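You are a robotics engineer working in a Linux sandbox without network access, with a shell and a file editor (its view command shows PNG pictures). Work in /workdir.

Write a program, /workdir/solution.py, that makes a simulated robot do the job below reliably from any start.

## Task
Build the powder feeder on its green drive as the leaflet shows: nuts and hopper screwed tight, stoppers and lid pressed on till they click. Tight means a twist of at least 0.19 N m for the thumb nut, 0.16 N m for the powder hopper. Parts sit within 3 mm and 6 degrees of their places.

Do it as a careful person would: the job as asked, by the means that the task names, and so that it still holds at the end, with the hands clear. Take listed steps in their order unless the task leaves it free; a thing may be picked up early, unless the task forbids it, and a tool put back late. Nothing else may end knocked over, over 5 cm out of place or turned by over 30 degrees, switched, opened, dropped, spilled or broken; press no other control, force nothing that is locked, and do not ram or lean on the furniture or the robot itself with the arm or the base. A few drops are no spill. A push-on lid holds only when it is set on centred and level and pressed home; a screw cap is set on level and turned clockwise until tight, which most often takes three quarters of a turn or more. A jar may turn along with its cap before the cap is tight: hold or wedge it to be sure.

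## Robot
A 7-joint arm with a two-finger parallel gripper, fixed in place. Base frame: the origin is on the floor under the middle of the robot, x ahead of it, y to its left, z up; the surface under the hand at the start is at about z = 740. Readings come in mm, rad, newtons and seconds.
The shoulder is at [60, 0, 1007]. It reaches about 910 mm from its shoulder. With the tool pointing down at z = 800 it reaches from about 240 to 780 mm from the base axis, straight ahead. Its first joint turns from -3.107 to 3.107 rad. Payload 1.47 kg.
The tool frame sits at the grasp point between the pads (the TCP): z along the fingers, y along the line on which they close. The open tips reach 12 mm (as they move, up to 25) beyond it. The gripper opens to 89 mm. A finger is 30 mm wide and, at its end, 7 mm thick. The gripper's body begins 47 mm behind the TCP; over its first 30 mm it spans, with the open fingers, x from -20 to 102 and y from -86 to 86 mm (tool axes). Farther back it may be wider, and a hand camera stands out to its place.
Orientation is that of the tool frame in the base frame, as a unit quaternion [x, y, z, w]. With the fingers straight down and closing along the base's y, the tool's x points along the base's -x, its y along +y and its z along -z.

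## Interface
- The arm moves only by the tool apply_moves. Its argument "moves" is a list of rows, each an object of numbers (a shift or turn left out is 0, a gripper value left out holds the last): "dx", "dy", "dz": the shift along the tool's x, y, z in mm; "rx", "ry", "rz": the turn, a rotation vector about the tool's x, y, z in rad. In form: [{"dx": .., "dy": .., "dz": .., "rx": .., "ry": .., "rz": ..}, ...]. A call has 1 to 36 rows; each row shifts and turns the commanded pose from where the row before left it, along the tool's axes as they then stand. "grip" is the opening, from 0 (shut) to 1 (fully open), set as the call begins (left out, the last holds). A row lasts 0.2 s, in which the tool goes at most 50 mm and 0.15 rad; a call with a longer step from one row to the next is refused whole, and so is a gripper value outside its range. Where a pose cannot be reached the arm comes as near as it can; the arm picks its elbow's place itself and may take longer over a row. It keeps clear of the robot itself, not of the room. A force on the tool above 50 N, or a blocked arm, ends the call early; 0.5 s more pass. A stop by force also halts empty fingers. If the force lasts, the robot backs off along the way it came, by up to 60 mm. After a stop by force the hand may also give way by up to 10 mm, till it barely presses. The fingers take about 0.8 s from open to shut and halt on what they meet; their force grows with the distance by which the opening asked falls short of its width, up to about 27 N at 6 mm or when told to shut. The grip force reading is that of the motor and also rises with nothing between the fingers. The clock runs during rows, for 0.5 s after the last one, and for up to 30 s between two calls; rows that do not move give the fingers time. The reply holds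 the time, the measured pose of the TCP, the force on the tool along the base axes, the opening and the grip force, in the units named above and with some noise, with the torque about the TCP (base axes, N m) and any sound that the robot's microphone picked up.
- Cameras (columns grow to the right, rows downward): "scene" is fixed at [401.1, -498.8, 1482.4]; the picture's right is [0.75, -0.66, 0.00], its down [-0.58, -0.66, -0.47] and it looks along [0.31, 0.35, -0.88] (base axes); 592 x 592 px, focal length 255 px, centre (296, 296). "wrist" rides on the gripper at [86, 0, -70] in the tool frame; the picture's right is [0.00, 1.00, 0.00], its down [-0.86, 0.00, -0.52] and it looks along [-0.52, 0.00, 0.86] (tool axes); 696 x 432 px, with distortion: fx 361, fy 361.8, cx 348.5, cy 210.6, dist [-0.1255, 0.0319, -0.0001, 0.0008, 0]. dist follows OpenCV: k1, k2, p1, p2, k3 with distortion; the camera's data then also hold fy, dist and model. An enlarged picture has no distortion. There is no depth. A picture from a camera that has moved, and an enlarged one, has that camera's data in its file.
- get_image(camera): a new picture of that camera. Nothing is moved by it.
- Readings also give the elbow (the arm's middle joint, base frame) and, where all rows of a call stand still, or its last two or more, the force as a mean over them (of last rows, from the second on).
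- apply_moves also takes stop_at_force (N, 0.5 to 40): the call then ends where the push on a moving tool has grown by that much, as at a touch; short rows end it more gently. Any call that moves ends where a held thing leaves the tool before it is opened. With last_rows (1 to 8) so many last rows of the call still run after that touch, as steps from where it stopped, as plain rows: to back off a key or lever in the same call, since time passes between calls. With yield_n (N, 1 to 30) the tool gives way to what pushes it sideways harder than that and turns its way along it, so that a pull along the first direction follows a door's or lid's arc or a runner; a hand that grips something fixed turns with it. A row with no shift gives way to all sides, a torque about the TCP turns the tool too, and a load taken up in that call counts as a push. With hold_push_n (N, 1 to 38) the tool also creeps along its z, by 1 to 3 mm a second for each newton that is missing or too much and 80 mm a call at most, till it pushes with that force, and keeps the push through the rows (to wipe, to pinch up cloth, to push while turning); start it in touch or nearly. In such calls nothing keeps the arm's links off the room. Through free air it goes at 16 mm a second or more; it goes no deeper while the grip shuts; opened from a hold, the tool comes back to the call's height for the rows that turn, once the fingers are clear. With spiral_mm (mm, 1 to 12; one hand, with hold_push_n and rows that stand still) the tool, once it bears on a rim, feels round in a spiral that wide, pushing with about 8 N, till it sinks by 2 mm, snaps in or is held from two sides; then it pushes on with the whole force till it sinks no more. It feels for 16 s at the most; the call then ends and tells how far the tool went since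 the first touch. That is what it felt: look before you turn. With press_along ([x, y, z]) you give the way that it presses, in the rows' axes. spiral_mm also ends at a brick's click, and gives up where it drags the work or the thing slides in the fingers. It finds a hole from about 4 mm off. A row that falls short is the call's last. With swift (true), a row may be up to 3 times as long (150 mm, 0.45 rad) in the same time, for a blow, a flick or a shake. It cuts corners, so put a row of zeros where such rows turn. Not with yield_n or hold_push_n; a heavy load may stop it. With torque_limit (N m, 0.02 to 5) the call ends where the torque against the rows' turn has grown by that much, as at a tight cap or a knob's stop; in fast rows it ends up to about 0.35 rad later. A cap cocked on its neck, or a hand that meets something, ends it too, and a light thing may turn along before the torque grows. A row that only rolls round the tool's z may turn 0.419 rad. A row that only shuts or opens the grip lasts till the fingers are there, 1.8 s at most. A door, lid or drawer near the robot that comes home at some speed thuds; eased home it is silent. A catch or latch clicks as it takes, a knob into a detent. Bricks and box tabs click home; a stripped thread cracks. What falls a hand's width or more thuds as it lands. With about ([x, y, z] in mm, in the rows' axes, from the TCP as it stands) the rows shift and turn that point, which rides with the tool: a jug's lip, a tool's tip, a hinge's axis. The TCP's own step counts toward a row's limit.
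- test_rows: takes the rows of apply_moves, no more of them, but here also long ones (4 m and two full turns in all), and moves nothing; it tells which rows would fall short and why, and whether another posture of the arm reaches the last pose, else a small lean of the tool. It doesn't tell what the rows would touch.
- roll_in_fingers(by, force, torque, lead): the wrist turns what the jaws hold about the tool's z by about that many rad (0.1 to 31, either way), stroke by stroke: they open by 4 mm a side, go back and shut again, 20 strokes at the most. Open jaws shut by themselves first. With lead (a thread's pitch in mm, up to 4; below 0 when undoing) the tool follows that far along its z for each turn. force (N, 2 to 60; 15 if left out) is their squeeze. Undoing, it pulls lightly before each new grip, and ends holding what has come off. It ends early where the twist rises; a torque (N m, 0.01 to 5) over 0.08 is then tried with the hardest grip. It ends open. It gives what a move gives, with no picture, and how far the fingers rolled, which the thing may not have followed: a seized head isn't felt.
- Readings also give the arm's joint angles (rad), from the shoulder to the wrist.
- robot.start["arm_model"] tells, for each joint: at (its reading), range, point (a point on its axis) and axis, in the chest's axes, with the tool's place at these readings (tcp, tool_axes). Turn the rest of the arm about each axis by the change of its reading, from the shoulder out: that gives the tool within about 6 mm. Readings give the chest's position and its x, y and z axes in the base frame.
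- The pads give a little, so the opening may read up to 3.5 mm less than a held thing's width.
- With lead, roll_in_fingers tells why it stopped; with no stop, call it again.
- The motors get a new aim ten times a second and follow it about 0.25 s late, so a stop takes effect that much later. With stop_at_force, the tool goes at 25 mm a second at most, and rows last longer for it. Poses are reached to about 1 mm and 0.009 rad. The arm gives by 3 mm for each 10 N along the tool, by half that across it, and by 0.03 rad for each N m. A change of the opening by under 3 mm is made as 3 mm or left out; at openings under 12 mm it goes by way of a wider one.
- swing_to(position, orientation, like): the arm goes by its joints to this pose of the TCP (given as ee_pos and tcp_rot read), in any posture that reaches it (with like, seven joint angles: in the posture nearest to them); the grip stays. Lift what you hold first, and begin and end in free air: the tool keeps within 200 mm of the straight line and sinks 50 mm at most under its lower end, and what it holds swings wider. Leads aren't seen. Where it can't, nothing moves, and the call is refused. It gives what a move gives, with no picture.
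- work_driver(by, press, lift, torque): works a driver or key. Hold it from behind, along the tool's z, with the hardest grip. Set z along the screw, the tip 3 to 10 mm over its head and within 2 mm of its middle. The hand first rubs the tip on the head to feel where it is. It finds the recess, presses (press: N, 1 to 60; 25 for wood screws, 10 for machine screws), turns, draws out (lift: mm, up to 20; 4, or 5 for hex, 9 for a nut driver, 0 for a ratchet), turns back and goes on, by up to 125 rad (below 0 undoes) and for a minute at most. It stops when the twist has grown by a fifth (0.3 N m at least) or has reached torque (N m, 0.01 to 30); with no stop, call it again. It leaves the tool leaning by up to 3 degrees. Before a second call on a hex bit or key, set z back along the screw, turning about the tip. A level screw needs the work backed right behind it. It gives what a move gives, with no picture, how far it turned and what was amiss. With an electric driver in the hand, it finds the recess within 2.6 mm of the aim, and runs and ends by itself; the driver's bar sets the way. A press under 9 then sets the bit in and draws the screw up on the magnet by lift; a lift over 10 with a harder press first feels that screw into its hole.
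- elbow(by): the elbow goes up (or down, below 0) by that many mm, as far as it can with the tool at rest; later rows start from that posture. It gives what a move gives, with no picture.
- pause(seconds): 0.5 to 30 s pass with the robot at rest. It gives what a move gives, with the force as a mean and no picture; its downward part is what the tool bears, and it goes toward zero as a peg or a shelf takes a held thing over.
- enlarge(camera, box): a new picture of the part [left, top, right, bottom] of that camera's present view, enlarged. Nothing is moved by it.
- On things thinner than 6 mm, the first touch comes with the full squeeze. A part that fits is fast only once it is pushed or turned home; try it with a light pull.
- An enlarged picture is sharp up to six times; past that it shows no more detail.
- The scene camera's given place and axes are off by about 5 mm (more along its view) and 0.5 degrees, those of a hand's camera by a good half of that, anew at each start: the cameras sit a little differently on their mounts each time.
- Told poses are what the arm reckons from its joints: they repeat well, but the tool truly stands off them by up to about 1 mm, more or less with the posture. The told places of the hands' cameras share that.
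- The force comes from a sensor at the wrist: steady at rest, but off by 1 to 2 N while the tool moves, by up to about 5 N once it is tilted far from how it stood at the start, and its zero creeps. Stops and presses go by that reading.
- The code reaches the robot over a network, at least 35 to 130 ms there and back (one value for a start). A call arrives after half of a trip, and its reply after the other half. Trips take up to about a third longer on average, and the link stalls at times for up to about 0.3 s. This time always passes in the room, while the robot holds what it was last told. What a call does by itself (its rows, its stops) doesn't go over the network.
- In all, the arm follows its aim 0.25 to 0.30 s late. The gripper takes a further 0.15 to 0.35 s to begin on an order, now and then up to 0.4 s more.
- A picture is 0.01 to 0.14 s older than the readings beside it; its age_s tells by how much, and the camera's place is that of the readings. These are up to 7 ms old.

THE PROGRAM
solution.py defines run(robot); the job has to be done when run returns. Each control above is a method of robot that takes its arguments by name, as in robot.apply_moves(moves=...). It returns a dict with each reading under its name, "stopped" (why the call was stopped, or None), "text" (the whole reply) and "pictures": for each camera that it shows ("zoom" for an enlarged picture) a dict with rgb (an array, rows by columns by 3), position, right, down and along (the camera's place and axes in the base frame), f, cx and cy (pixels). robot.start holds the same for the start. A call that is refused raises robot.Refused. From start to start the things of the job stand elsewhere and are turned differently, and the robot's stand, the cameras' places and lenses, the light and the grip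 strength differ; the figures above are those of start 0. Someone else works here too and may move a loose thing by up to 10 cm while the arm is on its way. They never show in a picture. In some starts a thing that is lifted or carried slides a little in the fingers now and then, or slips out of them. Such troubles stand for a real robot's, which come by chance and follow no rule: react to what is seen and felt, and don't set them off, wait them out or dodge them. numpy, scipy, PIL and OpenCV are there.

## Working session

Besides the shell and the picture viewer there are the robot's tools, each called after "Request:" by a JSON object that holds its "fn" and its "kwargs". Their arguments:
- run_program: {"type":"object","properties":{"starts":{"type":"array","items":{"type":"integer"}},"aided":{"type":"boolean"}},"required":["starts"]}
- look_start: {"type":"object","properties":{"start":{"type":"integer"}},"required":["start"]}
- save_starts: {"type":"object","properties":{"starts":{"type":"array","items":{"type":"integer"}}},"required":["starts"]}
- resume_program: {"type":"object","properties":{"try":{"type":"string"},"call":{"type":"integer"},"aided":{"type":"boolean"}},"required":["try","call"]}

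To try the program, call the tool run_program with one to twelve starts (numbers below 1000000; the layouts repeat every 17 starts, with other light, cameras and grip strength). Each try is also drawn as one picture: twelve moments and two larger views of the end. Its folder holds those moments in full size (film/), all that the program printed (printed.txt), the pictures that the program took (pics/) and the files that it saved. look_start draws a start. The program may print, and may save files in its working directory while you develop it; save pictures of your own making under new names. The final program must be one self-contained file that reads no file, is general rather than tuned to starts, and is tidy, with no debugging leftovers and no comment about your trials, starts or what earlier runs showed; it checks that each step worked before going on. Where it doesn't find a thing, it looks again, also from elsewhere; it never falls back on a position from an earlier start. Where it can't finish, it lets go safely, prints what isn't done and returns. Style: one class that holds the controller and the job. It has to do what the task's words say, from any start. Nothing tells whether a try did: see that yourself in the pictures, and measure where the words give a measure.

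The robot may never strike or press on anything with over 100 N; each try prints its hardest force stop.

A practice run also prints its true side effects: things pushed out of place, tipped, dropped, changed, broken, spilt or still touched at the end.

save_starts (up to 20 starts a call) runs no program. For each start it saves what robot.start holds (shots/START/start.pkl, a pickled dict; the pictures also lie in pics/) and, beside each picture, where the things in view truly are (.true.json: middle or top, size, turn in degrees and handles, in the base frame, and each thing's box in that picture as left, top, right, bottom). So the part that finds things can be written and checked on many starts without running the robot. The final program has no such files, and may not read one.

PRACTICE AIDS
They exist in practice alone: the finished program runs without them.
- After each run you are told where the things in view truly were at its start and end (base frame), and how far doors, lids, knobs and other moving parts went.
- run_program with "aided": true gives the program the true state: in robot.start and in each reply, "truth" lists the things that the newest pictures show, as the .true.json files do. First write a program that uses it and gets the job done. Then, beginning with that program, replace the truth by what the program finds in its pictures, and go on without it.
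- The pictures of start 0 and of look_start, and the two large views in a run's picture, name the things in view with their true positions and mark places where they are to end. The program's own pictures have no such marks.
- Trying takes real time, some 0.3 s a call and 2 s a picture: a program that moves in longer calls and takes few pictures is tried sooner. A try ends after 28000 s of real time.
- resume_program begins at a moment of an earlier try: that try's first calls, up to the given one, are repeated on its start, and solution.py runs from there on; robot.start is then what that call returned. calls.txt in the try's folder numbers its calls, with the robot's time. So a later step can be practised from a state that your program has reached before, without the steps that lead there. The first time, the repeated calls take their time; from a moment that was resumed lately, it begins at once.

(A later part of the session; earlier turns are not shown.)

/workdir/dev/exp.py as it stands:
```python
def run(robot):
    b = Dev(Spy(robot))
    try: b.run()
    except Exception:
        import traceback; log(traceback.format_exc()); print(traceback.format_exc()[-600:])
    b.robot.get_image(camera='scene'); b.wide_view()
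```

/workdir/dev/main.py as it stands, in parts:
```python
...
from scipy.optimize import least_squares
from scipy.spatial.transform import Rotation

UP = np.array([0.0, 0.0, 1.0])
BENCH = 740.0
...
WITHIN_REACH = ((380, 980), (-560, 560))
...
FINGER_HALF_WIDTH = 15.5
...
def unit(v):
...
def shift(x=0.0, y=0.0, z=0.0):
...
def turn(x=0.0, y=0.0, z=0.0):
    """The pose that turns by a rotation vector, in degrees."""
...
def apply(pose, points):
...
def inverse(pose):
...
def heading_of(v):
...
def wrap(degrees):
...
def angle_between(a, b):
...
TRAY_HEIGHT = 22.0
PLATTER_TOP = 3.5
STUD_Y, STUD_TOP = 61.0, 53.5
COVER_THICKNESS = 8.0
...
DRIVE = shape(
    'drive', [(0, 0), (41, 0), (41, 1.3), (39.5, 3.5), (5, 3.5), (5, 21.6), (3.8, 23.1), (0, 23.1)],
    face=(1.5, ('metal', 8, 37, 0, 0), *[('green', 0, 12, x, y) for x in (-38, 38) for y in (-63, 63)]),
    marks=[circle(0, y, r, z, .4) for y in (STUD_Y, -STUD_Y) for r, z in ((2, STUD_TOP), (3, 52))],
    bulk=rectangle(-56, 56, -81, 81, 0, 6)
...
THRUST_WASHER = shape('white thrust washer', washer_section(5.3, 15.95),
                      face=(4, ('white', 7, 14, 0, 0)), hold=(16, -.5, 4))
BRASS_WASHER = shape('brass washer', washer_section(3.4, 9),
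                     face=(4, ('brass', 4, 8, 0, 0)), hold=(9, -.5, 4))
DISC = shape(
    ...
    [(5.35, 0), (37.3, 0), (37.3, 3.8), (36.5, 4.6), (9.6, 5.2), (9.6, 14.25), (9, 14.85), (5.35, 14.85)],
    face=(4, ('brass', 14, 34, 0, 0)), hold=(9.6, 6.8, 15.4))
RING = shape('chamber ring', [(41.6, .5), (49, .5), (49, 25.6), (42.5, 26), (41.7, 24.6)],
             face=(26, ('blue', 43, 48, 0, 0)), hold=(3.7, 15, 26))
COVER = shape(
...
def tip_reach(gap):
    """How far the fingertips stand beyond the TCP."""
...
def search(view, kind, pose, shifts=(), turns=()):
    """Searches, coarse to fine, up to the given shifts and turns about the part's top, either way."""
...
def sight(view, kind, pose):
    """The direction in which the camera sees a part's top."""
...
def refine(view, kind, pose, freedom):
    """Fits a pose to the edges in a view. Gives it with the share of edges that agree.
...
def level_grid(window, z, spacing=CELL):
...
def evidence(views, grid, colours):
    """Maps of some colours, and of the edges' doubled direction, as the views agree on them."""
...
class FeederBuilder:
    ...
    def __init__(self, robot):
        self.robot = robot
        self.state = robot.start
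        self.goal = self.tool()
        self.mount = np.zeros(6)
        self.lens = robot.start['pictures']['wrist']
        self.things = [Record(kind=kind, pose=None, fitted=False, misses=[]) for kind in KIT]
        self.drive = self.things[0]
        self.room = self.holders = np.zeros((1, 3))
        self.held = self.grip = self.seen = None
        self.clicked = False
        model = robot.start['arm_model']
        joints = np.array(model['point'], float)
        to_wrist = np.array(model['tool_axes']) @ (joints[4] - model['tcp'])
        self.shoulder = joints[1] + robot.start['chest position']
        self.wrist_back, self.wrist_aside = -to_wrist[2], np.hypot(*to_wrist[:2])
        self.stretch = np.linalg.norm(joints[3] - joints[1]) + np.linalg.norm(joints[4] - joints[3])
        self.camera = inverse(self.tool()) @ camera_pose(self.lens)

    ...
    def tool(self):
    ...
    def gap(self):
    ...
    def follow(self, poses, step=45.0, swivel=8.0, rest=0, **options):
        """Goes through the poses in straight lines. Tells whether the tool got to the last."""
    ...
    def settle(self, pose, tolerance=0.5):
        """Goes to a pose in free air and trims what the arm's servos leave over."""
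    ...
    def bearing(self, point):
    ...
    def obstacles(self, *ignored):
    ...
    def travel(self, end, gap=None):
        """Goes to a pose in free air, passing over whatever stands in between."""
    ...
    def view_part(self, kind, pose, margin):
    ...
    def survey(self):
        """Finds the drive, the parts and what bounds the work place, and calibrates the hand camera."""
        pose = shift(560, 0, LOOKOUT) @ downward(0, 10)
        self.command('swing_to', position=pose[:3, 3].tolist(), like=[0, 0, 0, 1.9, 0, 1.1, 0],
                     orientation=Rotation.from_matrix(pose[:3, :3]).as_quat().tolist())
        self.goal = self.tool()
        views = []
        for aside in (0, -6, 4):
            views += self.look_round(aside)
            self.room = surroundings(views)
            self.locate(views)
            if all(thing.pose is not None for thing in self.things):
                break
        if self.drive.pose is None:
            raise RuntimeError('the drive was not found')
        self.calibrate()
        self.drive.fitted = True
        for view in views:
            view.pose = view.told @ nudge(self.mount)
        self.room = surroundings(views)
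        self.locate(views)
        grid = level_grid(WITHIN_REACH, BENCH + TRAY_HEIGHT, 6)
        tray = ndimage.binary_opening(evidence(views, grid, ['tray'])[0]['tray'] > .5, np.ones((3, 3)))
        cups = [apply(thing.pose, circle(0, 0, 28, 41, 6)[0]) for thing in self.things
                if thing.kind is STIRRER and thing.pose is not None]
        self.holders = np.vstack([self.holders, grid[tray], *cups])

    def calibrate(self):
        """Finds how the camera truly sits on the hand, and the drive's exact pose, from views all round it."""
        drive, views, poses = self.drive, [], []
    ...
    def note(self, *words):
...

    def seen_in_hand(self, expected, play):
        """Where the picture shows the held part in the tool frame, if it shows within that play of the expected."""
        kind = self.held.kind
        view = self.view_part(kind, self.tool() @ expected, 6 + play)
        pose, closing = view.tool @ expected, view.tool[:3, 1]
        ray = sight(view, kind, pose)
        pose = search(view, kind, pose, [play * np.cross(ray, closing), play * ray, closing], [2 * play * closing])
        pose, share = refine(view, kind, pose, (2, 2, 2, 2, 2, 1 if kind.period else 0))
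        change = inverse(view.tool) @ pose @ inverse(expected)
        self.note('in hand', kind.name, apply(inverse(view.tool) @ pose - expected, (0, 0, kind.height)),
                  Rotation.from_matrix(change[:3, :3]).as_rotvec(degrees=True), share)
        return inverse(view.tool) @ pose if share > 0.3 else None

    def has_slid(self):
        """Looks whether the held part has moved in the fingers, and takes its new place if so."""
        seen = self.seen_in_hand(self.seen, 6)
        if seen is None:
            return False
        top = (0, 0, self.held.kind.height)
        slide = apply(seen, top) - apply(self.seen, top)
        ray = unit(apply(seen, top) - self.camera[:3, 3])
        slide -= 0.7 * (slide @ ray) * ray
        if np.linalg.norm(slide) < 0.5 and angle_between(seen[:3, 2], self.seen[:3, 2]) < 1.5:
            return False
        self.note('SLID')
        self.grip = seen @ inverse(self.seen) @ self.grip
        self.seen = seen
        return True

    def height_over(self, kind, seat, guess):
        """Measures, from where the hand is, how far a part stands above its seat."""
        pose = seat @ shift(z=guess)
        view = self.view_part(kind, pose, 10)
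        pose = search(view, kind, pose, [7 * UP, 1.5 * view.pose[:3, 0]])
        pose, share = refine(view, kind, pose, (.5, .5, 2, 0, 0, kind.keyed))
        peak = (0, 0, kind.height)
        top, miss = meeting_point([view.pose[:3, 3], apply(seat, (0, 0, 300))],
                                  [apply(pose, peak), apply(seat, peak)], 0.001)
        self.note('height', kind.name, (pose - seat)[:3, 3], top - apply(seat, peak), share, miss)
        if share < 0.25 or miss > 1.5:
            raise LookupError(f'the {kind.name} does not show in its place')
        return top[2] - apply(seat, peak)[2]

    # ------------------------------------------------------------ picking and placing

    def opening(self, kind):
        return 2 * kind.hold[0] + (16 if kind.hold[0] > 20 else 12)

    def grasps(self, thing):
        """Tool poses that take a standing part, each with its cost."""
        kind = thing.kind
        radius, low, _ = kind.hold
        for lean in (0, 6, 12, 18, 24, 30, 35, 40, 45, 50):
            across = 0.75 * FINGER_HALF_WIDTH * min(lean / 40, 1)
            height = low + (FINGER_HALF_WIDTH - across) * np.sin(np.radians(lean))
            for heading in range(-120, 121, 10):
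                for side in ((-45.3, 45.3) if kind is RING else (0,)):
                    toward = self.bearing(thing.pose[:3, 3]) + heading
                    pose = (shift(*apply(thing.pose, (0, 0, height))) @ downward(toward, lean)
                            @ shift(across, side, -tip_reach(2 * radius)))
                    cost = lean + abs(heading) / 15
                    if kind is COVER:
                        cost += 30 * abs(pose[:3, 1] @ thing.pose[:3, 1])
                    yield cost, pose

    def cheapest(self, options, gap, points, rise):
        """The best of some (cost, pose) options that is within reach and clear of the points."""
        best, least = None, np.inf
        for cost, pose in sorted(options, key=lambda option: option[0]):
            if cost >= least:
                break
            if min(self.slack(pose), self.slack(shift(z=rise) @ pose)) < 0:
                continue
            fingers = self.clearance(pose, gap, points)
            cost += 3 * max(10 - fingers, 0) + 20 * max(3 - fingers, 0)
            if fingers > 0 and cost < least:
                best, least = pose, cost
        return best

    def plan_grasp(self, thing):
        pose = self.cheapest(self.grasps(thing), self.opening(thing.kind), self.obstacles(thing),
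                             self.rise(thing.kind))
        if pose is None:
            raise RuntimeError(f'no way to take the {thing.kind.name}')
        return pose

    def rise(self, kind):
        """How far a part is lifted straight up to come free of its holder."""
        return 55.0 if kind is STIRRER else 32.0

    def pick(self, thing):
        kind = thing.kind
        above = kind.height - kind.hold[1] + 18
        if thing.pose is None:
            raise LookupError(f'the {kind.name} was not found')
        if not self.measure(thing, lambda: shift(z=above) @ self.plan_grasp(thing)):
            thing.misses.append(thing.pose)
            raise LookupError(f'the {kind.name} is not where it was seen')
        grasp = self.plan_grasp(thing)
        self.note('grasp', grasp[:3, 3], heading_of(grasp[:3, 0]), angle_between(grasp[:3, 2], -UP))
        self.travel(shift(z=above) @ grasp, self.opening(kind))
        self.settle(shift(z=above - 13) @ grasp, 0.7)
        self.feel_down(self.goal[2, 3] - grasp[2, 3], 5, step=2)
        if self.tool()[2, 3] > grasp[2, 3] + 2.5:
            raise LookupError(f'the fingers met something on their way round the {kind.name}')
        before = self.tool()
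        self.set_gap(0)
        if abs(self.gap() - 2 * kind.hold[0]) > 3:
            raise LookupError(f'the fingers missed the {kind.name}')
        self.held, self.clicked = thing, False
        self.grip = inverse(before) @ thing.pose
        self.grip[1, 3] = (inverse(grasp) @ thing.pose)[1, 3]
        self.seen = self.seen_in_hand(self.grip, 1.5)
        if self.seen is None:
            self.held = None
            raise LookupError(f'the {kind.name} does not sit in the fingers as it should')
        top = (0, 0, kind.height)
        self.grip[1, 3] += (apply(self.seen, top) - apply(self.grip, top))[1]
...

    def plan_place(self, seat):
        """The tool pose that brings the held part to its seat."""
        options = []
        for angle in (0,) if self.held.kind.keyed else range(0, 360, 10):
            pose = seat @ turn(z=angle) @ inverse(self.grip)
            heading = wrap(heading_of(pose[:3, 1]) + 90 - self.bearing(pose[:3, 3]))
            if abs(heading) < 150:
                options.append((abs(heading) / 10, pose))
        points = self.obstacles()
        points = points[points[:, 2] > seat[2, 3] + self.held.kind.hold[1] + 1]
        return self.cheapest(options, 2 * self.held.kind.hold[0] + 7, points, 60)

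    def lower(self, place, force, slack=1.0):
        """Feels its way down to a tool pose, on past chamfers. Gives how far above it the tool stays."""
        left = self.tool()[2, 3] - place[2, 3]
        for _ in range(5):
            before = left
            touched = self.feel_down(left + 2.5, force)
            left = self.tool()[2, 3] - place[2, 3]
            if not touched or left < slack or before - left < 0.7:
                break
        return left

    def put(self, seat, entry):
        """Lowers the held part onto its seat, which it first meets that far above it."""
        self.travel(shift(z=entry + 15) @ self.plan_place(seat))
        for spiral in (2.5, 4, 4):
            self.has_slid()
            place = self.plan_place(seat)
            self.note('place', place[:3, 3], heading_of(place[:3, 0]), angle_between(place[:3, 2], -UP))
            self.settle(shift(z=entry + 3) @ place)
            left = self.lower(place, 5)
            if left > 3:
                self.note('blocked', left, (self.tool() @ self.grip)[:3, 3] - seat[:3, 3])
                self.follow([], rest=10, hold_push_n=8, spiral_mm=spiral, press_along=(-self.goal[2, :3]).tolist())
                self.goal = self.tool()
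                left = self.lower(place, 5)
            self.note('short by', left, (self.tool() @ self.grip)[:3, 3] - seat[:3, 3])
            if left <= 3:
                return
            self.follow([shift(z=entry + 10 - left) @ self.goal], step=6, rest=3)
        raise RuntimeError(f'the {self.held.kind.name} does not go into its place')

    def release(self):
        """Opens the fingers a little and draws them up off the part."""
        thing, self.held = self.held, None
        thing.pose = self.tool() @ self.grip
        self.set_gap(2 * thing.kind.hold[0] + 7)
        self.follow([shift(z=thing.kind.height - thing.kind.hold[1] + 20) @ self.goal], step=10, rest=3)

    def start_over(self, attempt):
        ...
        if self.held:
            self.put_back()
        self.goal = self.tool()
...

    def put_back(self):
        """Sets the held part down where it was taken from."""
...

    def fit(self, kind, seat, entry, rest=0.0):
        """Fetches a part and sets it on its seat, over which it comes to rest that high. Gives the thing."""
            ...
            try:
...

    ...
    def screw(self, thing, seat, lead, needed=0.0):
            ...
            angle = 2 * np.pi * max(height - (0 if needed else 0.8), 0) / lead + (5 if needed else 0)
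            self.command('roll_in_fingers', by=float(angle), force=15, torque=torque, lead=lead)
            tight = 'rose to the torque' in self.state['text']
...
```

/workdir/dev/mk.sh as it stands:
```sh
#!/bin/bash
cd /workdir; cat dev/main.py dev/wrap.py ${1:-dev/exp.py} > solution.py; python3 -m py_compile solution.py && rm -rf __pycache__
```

```bash
cd /workdir
python3 - <<'E'
s=open('dev/main.py').read()
def rep(a,b,n=1):
    global s
    assert s.count(a)>=1,a
    s=s.replace(a,b)
rep("PLATTER_TOP = 3.5","PLATTER_TOP = 4.0"); rep("61.0, 53.5","61.0, 54.0")
rep("[(0, 0), (41, 0), (41, 1.3), (39.5, 3.5), (5, 3.5), (5, 21.6), (3.8, 23.1), (0, 23.1)]","[(0, .5), (41, .5), (41, 1.8), (39.5, 4), (5, 4), (5, 22.1), (3.8, 23.6), (0, 23.6)]")
rep("face=(1.5, ('metal'","face=(2, ('metal'"); rep("(3, 52))]","(3, 52.5))]")
rep("hold=(16, -.5, 4)","hold=(16, -4, 4)"); rep("hold=(9, -.5, 4)","hold=(9, -4, 4)")
rep("hold=(3.7, 15, 26)","hold=(4.7, 12, 26)"); rep("(-45.3, 45.3)","(-44.0, 44.0)")
rep("hold=(9.6, 6.8, 15.4)","hold=(9.6, 6, 15.4)")
rep("across = 0.75 * FINGER","across = 0.85 * FINGER")
rep("        self.room = self.holders = np.zeros((1, 3))\n","        self.room = self.holders = self.bare = np.zeros((1, 3))\n")
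rep('''        self.holders = np.vstack([self.holders, grid[tray], *cups])
''','''        self.holders = np.vstack([self.holders, grid[tray], *cups])
        grid = level_grid(WITHIN_REACH, BENCH, 10)
        self.bare = grid[ndimage.binary_erosion(evidence(views, grid, ['bench'])[0]['bench'] > .5, iterations=5)]
''')
a=s.index('    def seen_in_hand('); b=s.index('    # ------------------------------------------------------------ picking and placing')
s=s[:a]+'''    def seen_in_hand(self, expected, play):
        """Where the picture shows the held part in the tool frame, if it shows within that play of the expected."""
        kind = self.held.kind
        view = self.view_part(kind, self.tool() @ expected, 6 + play)
        pose, closing = view.tool @ expected, view.tool[:3, 1]
        ray = sight(view, kind, pose)
        spins = [1.5 * play * pose[:3, 2]] if kind.period else [1.5 * play * UP] if kind is RING else []
        pose = search(view, kind, pose, [play * np.cross(ray, closing), play * ray, closing],
                      [2 * play * closing, *spins])
        pose, share = refine(view, kind, pose, (2, 2, 2, 2, 2, 2 if kind.period else 0))
        change = inverse(view.tool) @ pose @ inverse(expected)
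        self.note('in hand', kind.name, apply(inverse(view.tool) @ pose - expected, (0, 0, kind.height)),
                  Rotation.from_matrix(change[:3, :3]).as_rotvec(degrees=True), share)
        return inverse(view.tool) @ pose if share > 0.35 else None

    def has_slid(self):
        """Looks whether the held part has moved in the fingers, and takes its new place if so."""
        seen = self.seen_in_hand(self.seen, 6)
        if seen is None:
            seen = self.seen_in_hand(self.seen, 15)
        if seen is None:
            return False
        kind = self.held.kind
        slides = apply(seen - self.seen, kind.shell)
        ray = unit(apply(seen, (0, 0, kind.height)) - self.camera[:3, 3])
        if np.linalg.norm(slides - 0.7 * np.outer(slides @ ray, ray), axis=1).mean() < 0.5:
            return False
        self.note('SLID')
        self.grip = seen @ inverse(self.seen) @ self.grip
        self.seen = seen
        return True

    def height_over(self, kind, seat, guess):
        """Measures, from where the hand is, how far a part stands above its seat."""
        pose = seat @ shift(z=guess)
        view = self.view_part(kind, pose, 10)
        pose = search(view, kind, pose, [7 * UP, 1.5 * view.pose[:3, 0]])
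        pose, share = refine(view, kind, pose, (1, 1, 2, 0, 0, kind.keyed))
        offset, ray = apply(pose - seat, (0, 0, kind.height)), sight(view, kind, pose)
        # The part's size tells its distance less well than the seat's axis does.
        offset -= ray * (offset[:2] @ ray[:2]) / (ray[:2] @ ray[:2] + 0.06)
        self.note('height', kind.name, (pose - seat)[:3, 3], offset, share)
        if share < 0.3 or np.hypot(*offset[:2]) > 2:
            raise LookupError(f'the {kind.name} does not show in its place')
        return offset[2]

'''+s[b:]
rep("            if fingers > 0 and cost < least:","            if fingers > 1 and cost < least:")
a=s.index('    def plan_grasp('); b=s.index('    def rise(')
s=s[:a]+'''    def best_grasp(self, thing, *ignored):
        return self.cheapest(self.grasps(thing), self.opening(thing.kind), self.obstacles(thing, *ignored),
                             self.rise(thing.kind))

    def plan_grasp(self, thing):
        pose = self.best_grasp(thing)
        if pose is None:
            raise LookupError(f'there is no way to take the {thing.kind.name}')
        return pose

    def make_room(self, thing):
        """Sets aside the loose part, if there is one, that keeps the hand from a thing."""
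        if self.best_grasp(thing) is None:
            for other in self.things:
                if (other is not thing and not other.fitted and other.pose is not None
                        and np.linalg.norm((other.pose - thing.pose)[:3, 3]) < 250
                        and self.best_grasp(thing, other) is not None and self.best_grasp(other) is not None):
                    self.pick(other)
                    self.set_down(self.free_spot())
                    return

    def free_spot(self):
        """A pose for the held part on the bare bench, within easy reach and well away from everything."""
        reach = np.linalg.norm((self.bare - self.shoulder)[:, :2], axis=1)
        room = KDTree(self.obstacles()[:, :2]).query(self.bare[:, :2])[0]
        way = np.linalg.norm(self.bare - self.held.pose[:3, 3], axis=1)
        spot = self.bare[np.argmax(np.minimum(room, 150) - np.abs(reach - 430) / 2 - way / 10)]
        return shift(*spot) @ turn(z=heading_of(self.held.pose[:3, 0]))

'''+s[b:]
rep("from scipy.spatial.transform","from scipy.spatial import KDTree\nfrom scipy.spatial.transform")
rep('''            raise LookupError(f'the {kind.name} was not found')
''','''            raise LookupError(f'the {kind.name} was not found')
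        self.make_room(thing)
''')
a=s.index('    def plan_place('); b=s.index('    def lower(')
s=s[:a]+'''    def plan_place(self, seat):
        """The tool pose that brings the held part to its seat, or the fingertips down beside it."""
        kind = self.held.kind
        tips = [(x, 0, tip_reach(self.gap())) for x in (-FINGER_HALF_WIDTH, FINGER_HALF_WIDTH)]
        lowest = apply(inverse(self.grip), tips)[:, 2].min()
        options = []
        for angle in (0,) if kind.keyed else range(0, 360, 10):
            pose = seat @ shift(z=max(-lowest, 0)) @ turn(z=angle) @ inverse(self.grip)
            heading = wrap(heading_of(pose[:3, 1]) + 90 - self.bearing(pose[:3, 3]))
            if abs(heading) < 150:
                options.append((abs(heading) / 10, pose))
        points = self.obstacles()
        points = points[points[:, 2] > seat[2, 3] + max(lowest, 0) + 1]
        pose = self.cheapest(options, 2 * kind.hold[0] + 7, points, 60)
        if pose is None:
            raise LookupError(f'the hand cannot bring the {kind.name} to its place with this grip')
        return pose

'''+s[b:]
a=s.index('    def put(self'); b=s.index('    def release(')
s=s[:a]+'''    def put(self, seat, entry):
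        """Lowers the held part onto its seat, which it first meets that far above it."""
        def hover(extra):
            place = self.plan_place(seat)
            return place, shift(z=entry + extra - (place @ self.grip - seat)[2, 3]) @ place

        self.travel(hover(14)[1])
        for spiral in (2.5, 2.5, 4, 4):
            self.has_slid()
            place, above = hover(3)
            self.note('place', place[:3, 3], heading_of(place[:3, 0]), angle_between(place[:3, 2], -UP))
            self.settle(above)
            left = self.lower(place, 5)
            if left > 3 and not self.has_slid():
                self.note('blocked', left, (self.tool() @ self.grip)[:3, 3] - seat[:3, 3])
                self.follow([], rest=10, hold_push_n=6, spiral_mm=spiral, press_along=(-self.goal[2, :3]).tolist())
                self.goal = self.tool()
                left = self.lower(place, 5)
            self.note('short by', left, (self.tool() @ self.grip)[:3, 3] - seat[:3, 3])
            if left <= 3 or (self.tool() @ self.grip - seat)[2, 3] < 2:
                return
            self.follow([shift(z=(above - self.tool())[2, 3] + 6) @ self.goal], step=4, rest=3)
        raise LookupError(f'the {self.held.kind.name} does not go into its place')

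'''+s[b:]
a=s.index('    def put_back(self'); b=s.index('    def fit(self')
s=s[:a]+'''    def set_down(self, pose):
        """Sets the held part down, by feel, at a pose that is none of its seats."""
        self.travel(shift(z=self.rise(self.held.kind)) @ self.plan_place(pose))
        self.has_slid()
        place = self.plan_place(pose)
        self.settle(shift(z=self.rise(self.held.kind) - 10) @ place)
        self.lower(place, 5)
        self.release()

'''+s[b:]
rep("self.put_back()","self.set_down(self.held.pose)")
rep("by=float(angle), force=15","by=min(float(angle), 30), force=15")
open('dev/main.py','w').write(s)
E
dev/mk.sh
```

```text
(no output)
```

Request:
{"fn": "run_program", "kwargs": {"starts": [102,106,120,121,122,124,125,126], "aided": true}}

```text
start 102: the program ran to its end; ended at 1015 s after 434 calls; force stops 0; side effects: none; picture: runs/023_start102/film.png
truly, at the start (base frame, mm): white thrust washer middle [712.0, 85.0, 771.0], turned 90.0 degrees; metering disc middle [776.0, -376.0, 748.0], turned 104.0 degrees; chamber ring middle [716.0, -252.0, 753.0], turned 110.0 degrees; chamber cover middle [575.0, -285.0, 752.0], turned -81.0 degrees; brass washer middle [660.0, 80.0, 771.0], turned 90.0 degrees; brass washer middle [660.0, 130.0, 771.0], turned 90.0 degrees; spreader shoe middle [608.0, 80.0, 760.0], turned 90.0 degrees; suction shoe middle [608.0, 130.0, 760.0], turned 90.0 degrees; stirrer middle [785.0, 120.0, 795.0], turned 90.0 degrees; thumb nut middle [702.0, 187.0, 770.0], turned 90.0 degrees; thumb nut middle [655.0, 199.0, 770.0], turned 98.0 degrees; gas stopper middle [608.0, 180.0, 768.0], turned 90.0 degrees; outlet stopper middle [608.0, 230.0, 768.0], turned 90.0 degrees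; powder hopper middle [550.0, -454.0, 788.0], turned -87.0 degrees; hopper lid middle [891.0, 184.0, 757.0], turned 69.0 degrees
truly, at the end (base frame, mm): chamber ring middle [651.0, -80.0, 793.0], turned 101.0 degrees; chamber cover middle [650.0, -79.0, 818.0], turned -90.0 degrees; spreader shoe middle [625.0, -62.0, 812.0], turned 20.0 degrees; suction shoe middle [625.0, -96.0, 812.0], turned 80.0 degrees; stirrer middle [785.0, 120.0, 795.0], turned 90.0 degrees; thumb nut middle [650.0, -19.0, 826.0], turned 41.0 degrees; gas stopper middle [614.0, -21.0, 820.0], turned 79.0 degrees; outlet stopper middle [613.0, -137.0, 820.0], turned 58.0 degrees; powder hopper middle [647.0, -123.0, 861.0], turned -8.0 degrees; hopper lid middle [891.0, 184.0, 757.0], turned 69.0 degrees
Looking again: the powder hopper slipped out of the fingers.
Looking again: the powder hopper was not found.
Looking again: the powder hopper is not where it was seen.
Looking again: the powder hopper was not found.
Looking again: the powder hopper was not found.
Looking again: the powder hopper is not where it was seen.
Stopped: the powder hopper could not be fitted. Not done: hopper, stirrer and lid.

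start 106: the program ran to its end; ended at 1155 s after 477 calls; force stops 0; side effects: none; picture: runs/023_start106/film.png
truly, at the start (base frame, mm): white thrust washer middle [712.0, 85.0, 771.0], turned 90.0 degrees; metering disc middle [791.0, -411.0, 748.0], turned 90.0 degrees; chamber ring middle [756.0, -239.0, 753.0], turned 65.0 degrees; chamber cover middle [546.0, -252.0, 752.0], turned -59.0 degrees; brass washer middle [660.0, 80.0, 771.0], turned 90.0 degrees; brass washer middle [660.0, 130.0, 771.0], turned 90.0 degrees; spreader shoe middle [608.0, 80.0, 760.0], turned 90.0 degrees; suction shoe middle [608.0, 130.0, 760.0], turned 90.0 degrees; stirrer middle [785.0, 120.0, 795.0], turned 90.0 degrees; thumb nut middle [698.0, 186.0, 770.0], turned 103.0 degrees; thumb nut middle [650.0, 168.0, 770.0], turned 93.0 degrees; gas stopper middle [608.0, 180.0, 768.0], turned 90.0 degrees; outlet stopper middle [608.0, 230.0, 768.0], turned 90.0 degrees; powder hopper middle [680.0, -369.0, 788.0], turned -73.0 degrees; hopper lid middle [803.0, 230.0, 757.0], turned 70.0 degrees
truly, at the end (base frame, mm): chamber ring middle [651.0, -80.0, 793.0], turned 96.0 degrees; chamber cover middle [651.0, -80.0, 818.0], turned -90.0 degrees; spreader shoe middle [625.0, -63.0, 812.0], turned 20.0 degrees; suction shoe middle [625.0, -97.0, 812.0], turned 80.0 degrees; stirrer middle [785.0, 120.0, 795.0], turned 90.0 degrees; thumb nut middle [650.0, -19.0, 826.0], turned 87.0 degrees; thumb nut middle [650.0, -141.0, 826.0], turned -77.0 degrees; gas stopper middle [614.0, -22.0, 821.0], turned 75.0 degrees; outlet stopper middle [614.0, -138.0, 820.0], turned 59.0 degrees; powder hopper middle [667.0, -80.0, 864.0], turned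 -41.0 degrees; hopper lid middle [803.0, 230.0, 757.0], turned 70.0 degrees
Looking again: the stirrer is not where it was seen.
Looking again: the stirrer is not where it was seen.
Looking again: the stirrer is not where it was seen.
Looking again: the stirrer was not found.
Looking again: the stirrer is not where it was seen.
Looking again: the stirrer is not where it was seen.
Stopped: the stirrer could not be fitted. Not done: hopper, stirrer and lid.

start 120: the program ran to its end; ended at 350 s after 159 calls; force stops 0; side effects: none; picture: runs/023_start120/film.png
truly, at the start (base frame, mm): metering disc middle [794.0, -360.0, 748.0], turned 89.0 degrees; chamber ring middle [770.0, -255.0, 753.0], turned 90.0 degrees; chamber cover middle [642.0, -271.0, 752.0], turned -83.0 degrees; brass washer middle [660.0, 80.0, 771.0], turned 90.0 degrees; brass washer middle [660.0, 130.0, 771.0], turned 90.0 degrees; spreader shoe middle [608.0, 80.0, 760.0], turned 90.0 degrees; suction shoe middle [608.0, 130.0, 760.0], turned 90.0 degrees; stirrer middle [785.0, 120.0, 795.0], turned 90.0 degrees; thumb nut middle [680.0, 181.0, 770.0], turned 91.0 degrees; thumb nut middle [660.0, 230.0, 770.0], turned 90.0 degrees; gas stopper middle [608.0, 180.0, 768.0], turned 90.0 degrees; outlet stopper middle [608.0, 230.0, 768.0], turned 90.0 degrees; powder hopper middle [525.0, -309.0, 788.0], turned -65.0 degrees; hopper lid middle [890.0, 183.0, 757.0], turned 60.0 degrees
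truly, at the end (base frame, mm): metering disc middle [650.0, -80.0, 796.0], turned 103.0 degrees; chamber ring middle [770.0, -255.0, 753.0], turned 90.0 degrees; chamber cover middle [642.0, -271.0, 752.0], turned -83.0 degrees; brass washer middle [660.0, 80.0, 771.0], turned 90.0 degrees; brass washer middle [660.0, 130.0, 771.0], turned 90.0 degrees; spreader shoe middle [608.0, 80.0, 760.0], turned 90.0 degrees; suction shoe middle [608.0, 130.0, 760.0], turned 90.0 degrees; stirrer middle [785.0, 120.0, 795.0], turned 90.0 degrees; thumb nut middle [680.0, 181.0, 770.0], turned 91.0 degrees; thumb nut middle [660.0, 230.0, 770.0], turned 90.0 degrees; gas stopper middle [608.0, 180.0, 768.0], turned 90.0 degrees; outlet stopper middle [608.0, 230.0, 768.0], turned 90.0 degrees; powder hopper middle [525.0, -309.0, 788.0], turned -65.0 degrees; hopper lid middle [890.0, 183.0, 757.0], turned 60.0 degrees
Looking again: the metering disc sits too high.
Looking again: the metering disc was not found.
Looking again: the metering disc was not found.
Looking again: the metering disc was not found.
Looking again: the metering disc was not found.
Looking again: the metering disc was not found.
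Stopped: the metering disc could not be fitted. Not done: thrust washer, disc, ring and cover; brass washers and thumb nuts; shoes and stoppers; hopper, stirrer and lid.

start 121: the program ran to its end; ended at 973 s after 407 calls; force stops 0; side effects: none; picture: runs/023_start121/film.png
truly, at the start (base frame, mm): white thrust washer middle [712.0, 85.0, 771.0], turned 90.0 degrees; metering disc middle [801.0, -395.0, 748.0], turned 75.0 degrees; chamber ring middle [761.0, -212.0, 753.0], turned 76.0 degrees; chamber cover middle [599.0, -285.0, 752.0], turned -108.0 degrees; brass washer middle [660.0, 80.0, 771.0], turned 90.0 degrees; brass washer middle [660.0, 130.0, 771.0], turned 90.0 degrees; spreader shoe middle [608.0, 80.0, 760.0], turned 90.0 degrees; suction shoe middle [608.0, 130.0, 760.0], turned 90.0 degrees; stirrer middle [785.0, 120.0, 795.0], turned 90.0 degrees; thumb nut middle [698.0, 183.0, 770.0], turned 86.0 degrees; thumb nut middle [680.0, 240.0, 770.0], turned 85.0 degrees; gas stopper middle [608.0, 180.0, 768.0], turned 90.0 degrees; outlet stopper middle [608.0, 230.0, 768.0], turned 90.0 degrees; powder hopper middle [555.0, -444.0, 788.0], turned -129.0 degrees; hopper lid middle [765.0, 245.0, 757.0], turned 96.0 degrees
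truly, at the end (base frame, mm): chamber ring middle [651.0, -80.0, 793.0], turned 95.0 degrees; chamber cover middle [650.0, -79.0, 818.0], turned -90.0 degrees; spreader shoe middle [624.0, -62.0, 812.0], turned 20.0 degrees; suction shoe middle [624.0, -96.0, 812.0], turned 80.0 degrees; stirrer middle [785.0, 120.0, 795.0], turned 90.0 degrees; thumb nut middle [650.0, -19.0, 826.0], turned 29.0 degrees; thumb nut middle [650.0, -141.0, 826.0], turned -67.0 degrees; gas stopper middle [623.0, -25.0, 821.0], turned 136.0 degrees; outlet stopper middle [613.0, -137.0, 820.0], turned 60.0 degrees; powder hopper middle [555.0, -444.0, 788.0], turned -129.0 degrees; hopper lid middle [765.0, 245.0, 757.0], turned 96.0 degrees
Looking again: the blue stopper does not show in its place.
Looking again: the blue stopper was not found.
Looking again: the blue stopper was not found.
Looking again: the blue stopper was not found.
Looking again: the blue stopper was not found.
Looking again: the blue stopper was not found.
Stopped: the blue stopper could not be fitted. Not done: shoes and stoppers; hopper, stirrer and lid.

start 122: the program ran to its end; ended at 1046 s after 435 calls; force stops 0; side effects: none; picture: runs/023_start122/film.png
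truly, at the start (base frame, mm): white thrust washer middle [712.0, 85.0, 771.0], turned 90.0 degrees; metering disc middle [744.0, -383.0, 748.0], turned 105.0 degrees; chamber ring middle [744.0, -234.0, 753.0], turned 124.0 degrees; chamber cover middle [565.0, -255.0, 752.0], turned -62.0 degrees; brass washer middle [660.0, 80.0, 771.0], turned 90.0 degrees; brass washer middle [660.0, 130.0, 771.0], turned 90.0 degrees; spreader shoe middle [608.0, 80.0, 760.0], turned 90.0 degrees; suction shoe middle [608.0, 130.0, 760.0], turned 90.0 degrees; stirrer middle [785.0, 120.0, 795.0], turned 90.0 degrees; thumb nut middle [695.0, 181.0, 770.0], turned 103.0 degrees; thumb nut middle [675.0, 235.0, 770.0], turned 96.0 degrees; gas stopper middle [608.0, 180.0, 768.0], turned 90.0 degrees; outlet stopper middle [608.0, 230.0, 768.0], turned 90.0 degrees; powder hopper middle [554.0, -447.0, 788.0], turned -86.0 degrees; hopper lid middle [835.0, 229.0, 757.0], turned 52.0 degrees
truly, at the end (base frame, mm): chamber cover middle [651.0, -80.0, 818.0], turned -90.0 degrees; spreader shoe middle [625.0, -63.0, 812.0], turned 20.0 degrees; suction shoe middle [625.0, -96.0, 812.0], turned 80.0 degrees; stirrer middle [442.0, 50.0, 791.0], turned 90.0 degrees; thumb nut middle [650.0, -19.0, 826.0], turned 83.0 degrees; thumb nut middle [650.0, -141.0, 826.0], turned -86.0 degrees; gas stopper middle [608.0, 180.0, 768.0], turned 90.0 degrees; outlet stopper middle [530.0, -142.0, 747.0], turned 89.0 degrees; powder hopper middle [554.0, -447.0, 788.0], turned -86.0 degrees; hopper lid middle [835.0, 229.0, 757.0], turned 52.0 degrees
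Looking again: the red stopper does not show in its place.
Looking again: the red stopper was not found.
Looking again: the red stopper is not where it was seen.
Looking again: the red stopper is not where it was seen.
Looking again: the red stopper is not where it was seen.
Looking again: the red stopper is not where it was seen.
Stopped: the red stopper could not be fitted. Not done: shoes and stoppers; hopper, stirrer and lid.

start 124: the program ran to its end; ended at 1219 s after 510 calls; force stops 0; side effects: none; picture: runs/023_start124/film.png
truly, at the start (base frame, mm): white thrust washer middle [712.0, 85.0, 771.0], turned 90.0 degrees; metering disc middle [751.0, -379.0, 748.0], turned 65.0 degrees; chamber ring middle [705.0, -218.0, 753.0], turned 116.0 degrees; chamber cover middle [531.0, -225.0, 752.0], turned -123.0 degrees; brass washer middle [660.0, 80.0, 771.0], turned 90.0 degrees; brass washer middle [660.0, 130.0, 771.0], turned 90.0 degrees; spreader shoe middle [608.0, 80.0, 760.0], turned 90.0 degrees; suction shoe middle [608.0, 130.0, 760.0], turned 90.0 degrees; stirrer middle [785.0, 120.0, 795.0], turned 90.0 degrees; thumb nut middle [668.0, 168.0, 770.0], turned 83.0 degrees; thumb nut middle [679.0, 216.0, 770.0], turned 93.0 degrees; gas stopper middle [608.0, 180.0, 768.0], turned 90.0 degrees; outlet stopper middle [608.0, 230.0, 768.0], turned 90.0 degrees; powder hopper middle [634.0, -417.0, 788.0], turned -109.0 degrees; hopper lid middle [764.0, 249.0, 757.0], turned 79.0 degrees
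truly, at the end (base frame, mm): chamber ring middle [651.0, -80.0, 793.0], turned 123.0 degrees; chamber cover middle [650.0, -80.0, 818.0], turned -90.0 degrees; spreader shoe middle [625.0, -63.0, 812.0], turned 19.0 degrees; suction shoe middle [625.0, -96.0, 812.0], turned 80.0 degrees; stirrer middle [785.0, 120.0, 795.0], turned 90.0 degrees; thumb nut middle [650.0, -141.0, 826.0], turned -89.0 degrees; thumb nut middle [650.0, -19.0, 826.0], turned 43.0 degrees; gas stopper middle [613.0, -22.0, 820.0], turned 79.0 degrees; outlet stopper middle [613.0, -138.0, 820.0], turned 59.0 degrees; powder hopper middle [666.0, -80.0, 864.0], turned -76.0 degrees; hopper lid middle [764.0, 249.0, 757.0], turned 79.0 degrees
Looking again: the chamber ring is not where it was seen.
Looking again: the hand cannot bring the chamber ring to its place with this grip.
Looking again: the stirrer is not where it was seen.
Looking again: the stirrer does not sit in the fingers as it should.
Looking again: the stirrer is not where it was seen.
Looking again: the stirrer was not found.
Looking again: the stirrer was not found.
Looking again: the stirrer is not where it was seen.
Stopped: the stirrer could not be fitted. Not done: hopper, stirrer and lid.

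start 125: the program ran to its end; ended at 1190 s after 498 calls; force stops 0; side effects: none; picture: runs/023_start125/film.png
truly, at the start (base frame, mm): white thrust washer middle [712.0, 85.0, 771.0], turned 90.0 degrees; metering disc middle [814.0, -389.0, 748.0], turned 126.0 degrees; chamber ring middle [753.0, -201.0, 753.0], turned 90.0 degrees; chamber cover middle [629.0, -287.0, 752.0], turned -94.0 degrees; brass washer middle [660.0, 80.0, 771.0], turned 90.0 degrees; brass washer middle [660.0, 130.0, 771.0], turned 90.0 degrees; spreader shoe middle [608.0, 80.0, 760.0], turned 90.0 degrees; suction shoe middle [608.0, 130.0, 760.0], turned 90.0 degrees; stirrer middle [785.0, 120.0, 795.0], turned 90.0 degrees; thumb nut middle [674.0, 175.0, 770.0], turned 81.0 degrees; thumb nut middle [696.0, 226.0, 770.0], turned 103.0 degrees; powder hopper middle [664.0, -437.0, 788.0], turned -119.0 degrees; hopper lid middle [793.0, 220.0, 757.0], turned 95.0 degrees; locating pin middle [570.0, -511.0, 763.0], turned 90.0 degrees; locating pin middle [570.0, -557.0, 763.0], turned 90.0 degrees; brass bush middle [616.0, -511.0, 764.0], turned 90.0 degrees
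truly, at the end (base frame, mm): chamber cover middle [651.0, -80.0, 818.0], turned -90.0 degrees; brass washer middle [650.0, -141.0, 816.0], turned 64.0 degrees; brass washer middle [651.0, -19.0, 816.0], turned 72.0 degrees; spreader shoe middle [624.0, -62.0, 812.0], turned 20.0 degrees; suction shoe middle [625.0, -97.0, 812.0], turned 80.0 degrees; stirrer middle [667.0, -80.0, 881.0], turned 70.0 degrees; thumb nut middle [650.0, -141.0, 826.0], turned 0.0 degrees; thumb nut middle [650.0, -19.0, 826.0], turned 38.0 degrees; gas stopper middle [613.0, -22.0, 820.0], turned 80.0 degrees; outlet stopper middle [614.0, -138.0, 820.0], turned 60.0 degrees; powder hopper middle [667.0, -80.0, 864.0], turned -82.0 degrees; hopper lid middle [793.0, 220.0, 757.0], turned 95.0 degrees
Looking again: the hand cannot bring the chamber ring to its place with this grip.
Looking again: the stirrer does not show in its place.
Looking again: the stirrer was not found.
Looking again: the stirrer was not found.
Looking again: the stirrer was not found.
Looking again: the stirrer was not found.
Looking again: the stirrer was not found.
Stopped: the stirrer could not be fitted. Not done: hopper, stirrer and lid.

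start 126: the program ran to its end; ended at 1151 s after 490 calls; force stops 0; side effects: none; picture: runs/023_start126/film.png
truly, at the start (base frame, mm): white thrust washer middle [712.0, 85.0, 771.0], turned 90.0 degrees; metering disc middle [780.0, -373.0, 748.0], turned 108.0 degrees; chamber ring middle [740.0, -231.0, 753.0], turned 86.0 degrees; chamber cover middle [590.0, -286.0, 752.0], turned -105.0 degrees; brass washer middle [660.0, 80.0, 771.0], turned 90.0 degrees; brass washer middle [660.0, 130.0, 771.0], turned 90.0 degrees; spreader shoe middle [608.0, 80.0, 760.0], turned 90.0 degrees; suction shoe middle [608.0, 130.0, 760.0], turned 90.0 degrees; stirrer middle [785.0, 120.0, 795.0], turned 90.0 degrees; thumb nut middle [649.0, 170.0, 770.0], turned 80.0 degrees; thumb nut middle [694.0, 234.0, 770.0], turned 97.0 degrees; gas stopper middle [608.0, 180.0, 768.0], turned 90.0 degrees; outlet stopper middle [608.0, 230.0, 768.0], turned 90.0 degrees; powder hopper middle [621.0, -439.0, 788.0], turned -97.0 degrees; hopper lid middle [783.0, 260.0, 757.0], turned 83.0 degrees
truly, at the end (base frame, mm): chamber ring middle [650.0, -80.0, 793.0], turned 117.0 degrees; chamber cover middle [651.0, -79.0, 818.0], turned -90.0 degrees; spreader shoe middle [625.0, -63.0, 812.0], turned 20.0 degrees; suction shoe middle [625.0, -97.0, 812.0], turned 80.0 degrees; stirrer middle [785.0, 120.0, 795.0], turned 90.0 degrees; thumb nut middle [650.0, -19.0, 826.0], turned 61.0 degrees; thumb nut middle [650.0, -141.0, 826.0], turned -78.0 degrees; gas stopper middle [614.0, -21.0, 820.0], turned 80.0 degrees; outlet stopper middle [613.0, -137.0, 820.0], turned 60.0 degrees; powder hopper middle [667.0, -80.0, 864.0], turned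 -60.0 degrees; hopper lid middle [783.0, 260.0, 757.0], turned 83.0 degrees
Looking again: the chamber ring is not where it was seen.
Looking again: the stirrer is not where it was seen.
Looking again: the stirrer is not where it was seen.
Looking again: the stirrer is not where it was seen.
Looking again: the stirrer was not found.
Looking again: the stirrer is not where it was seen.
Looking again: the stirrer is not where it was seen.
Stopped: the stirrer could not be fitted. Not done: hopper, stirrer and lid.
```

```bash
cd /workdir && ls && wc -l dev/*.py
```

```text
dev
pics
runs
shots
solution.py
start0
   91 dev/base.py
   34 dev/det.py
    6 dev/exp.py
   30 dev/kin.py
   11 dev/last.py
 1299 dev/main.py
   28 dev/off.py
   50 dev/tune.py
   89 dev/vis.py
   85 dev/wrap.py
 1723 total
```

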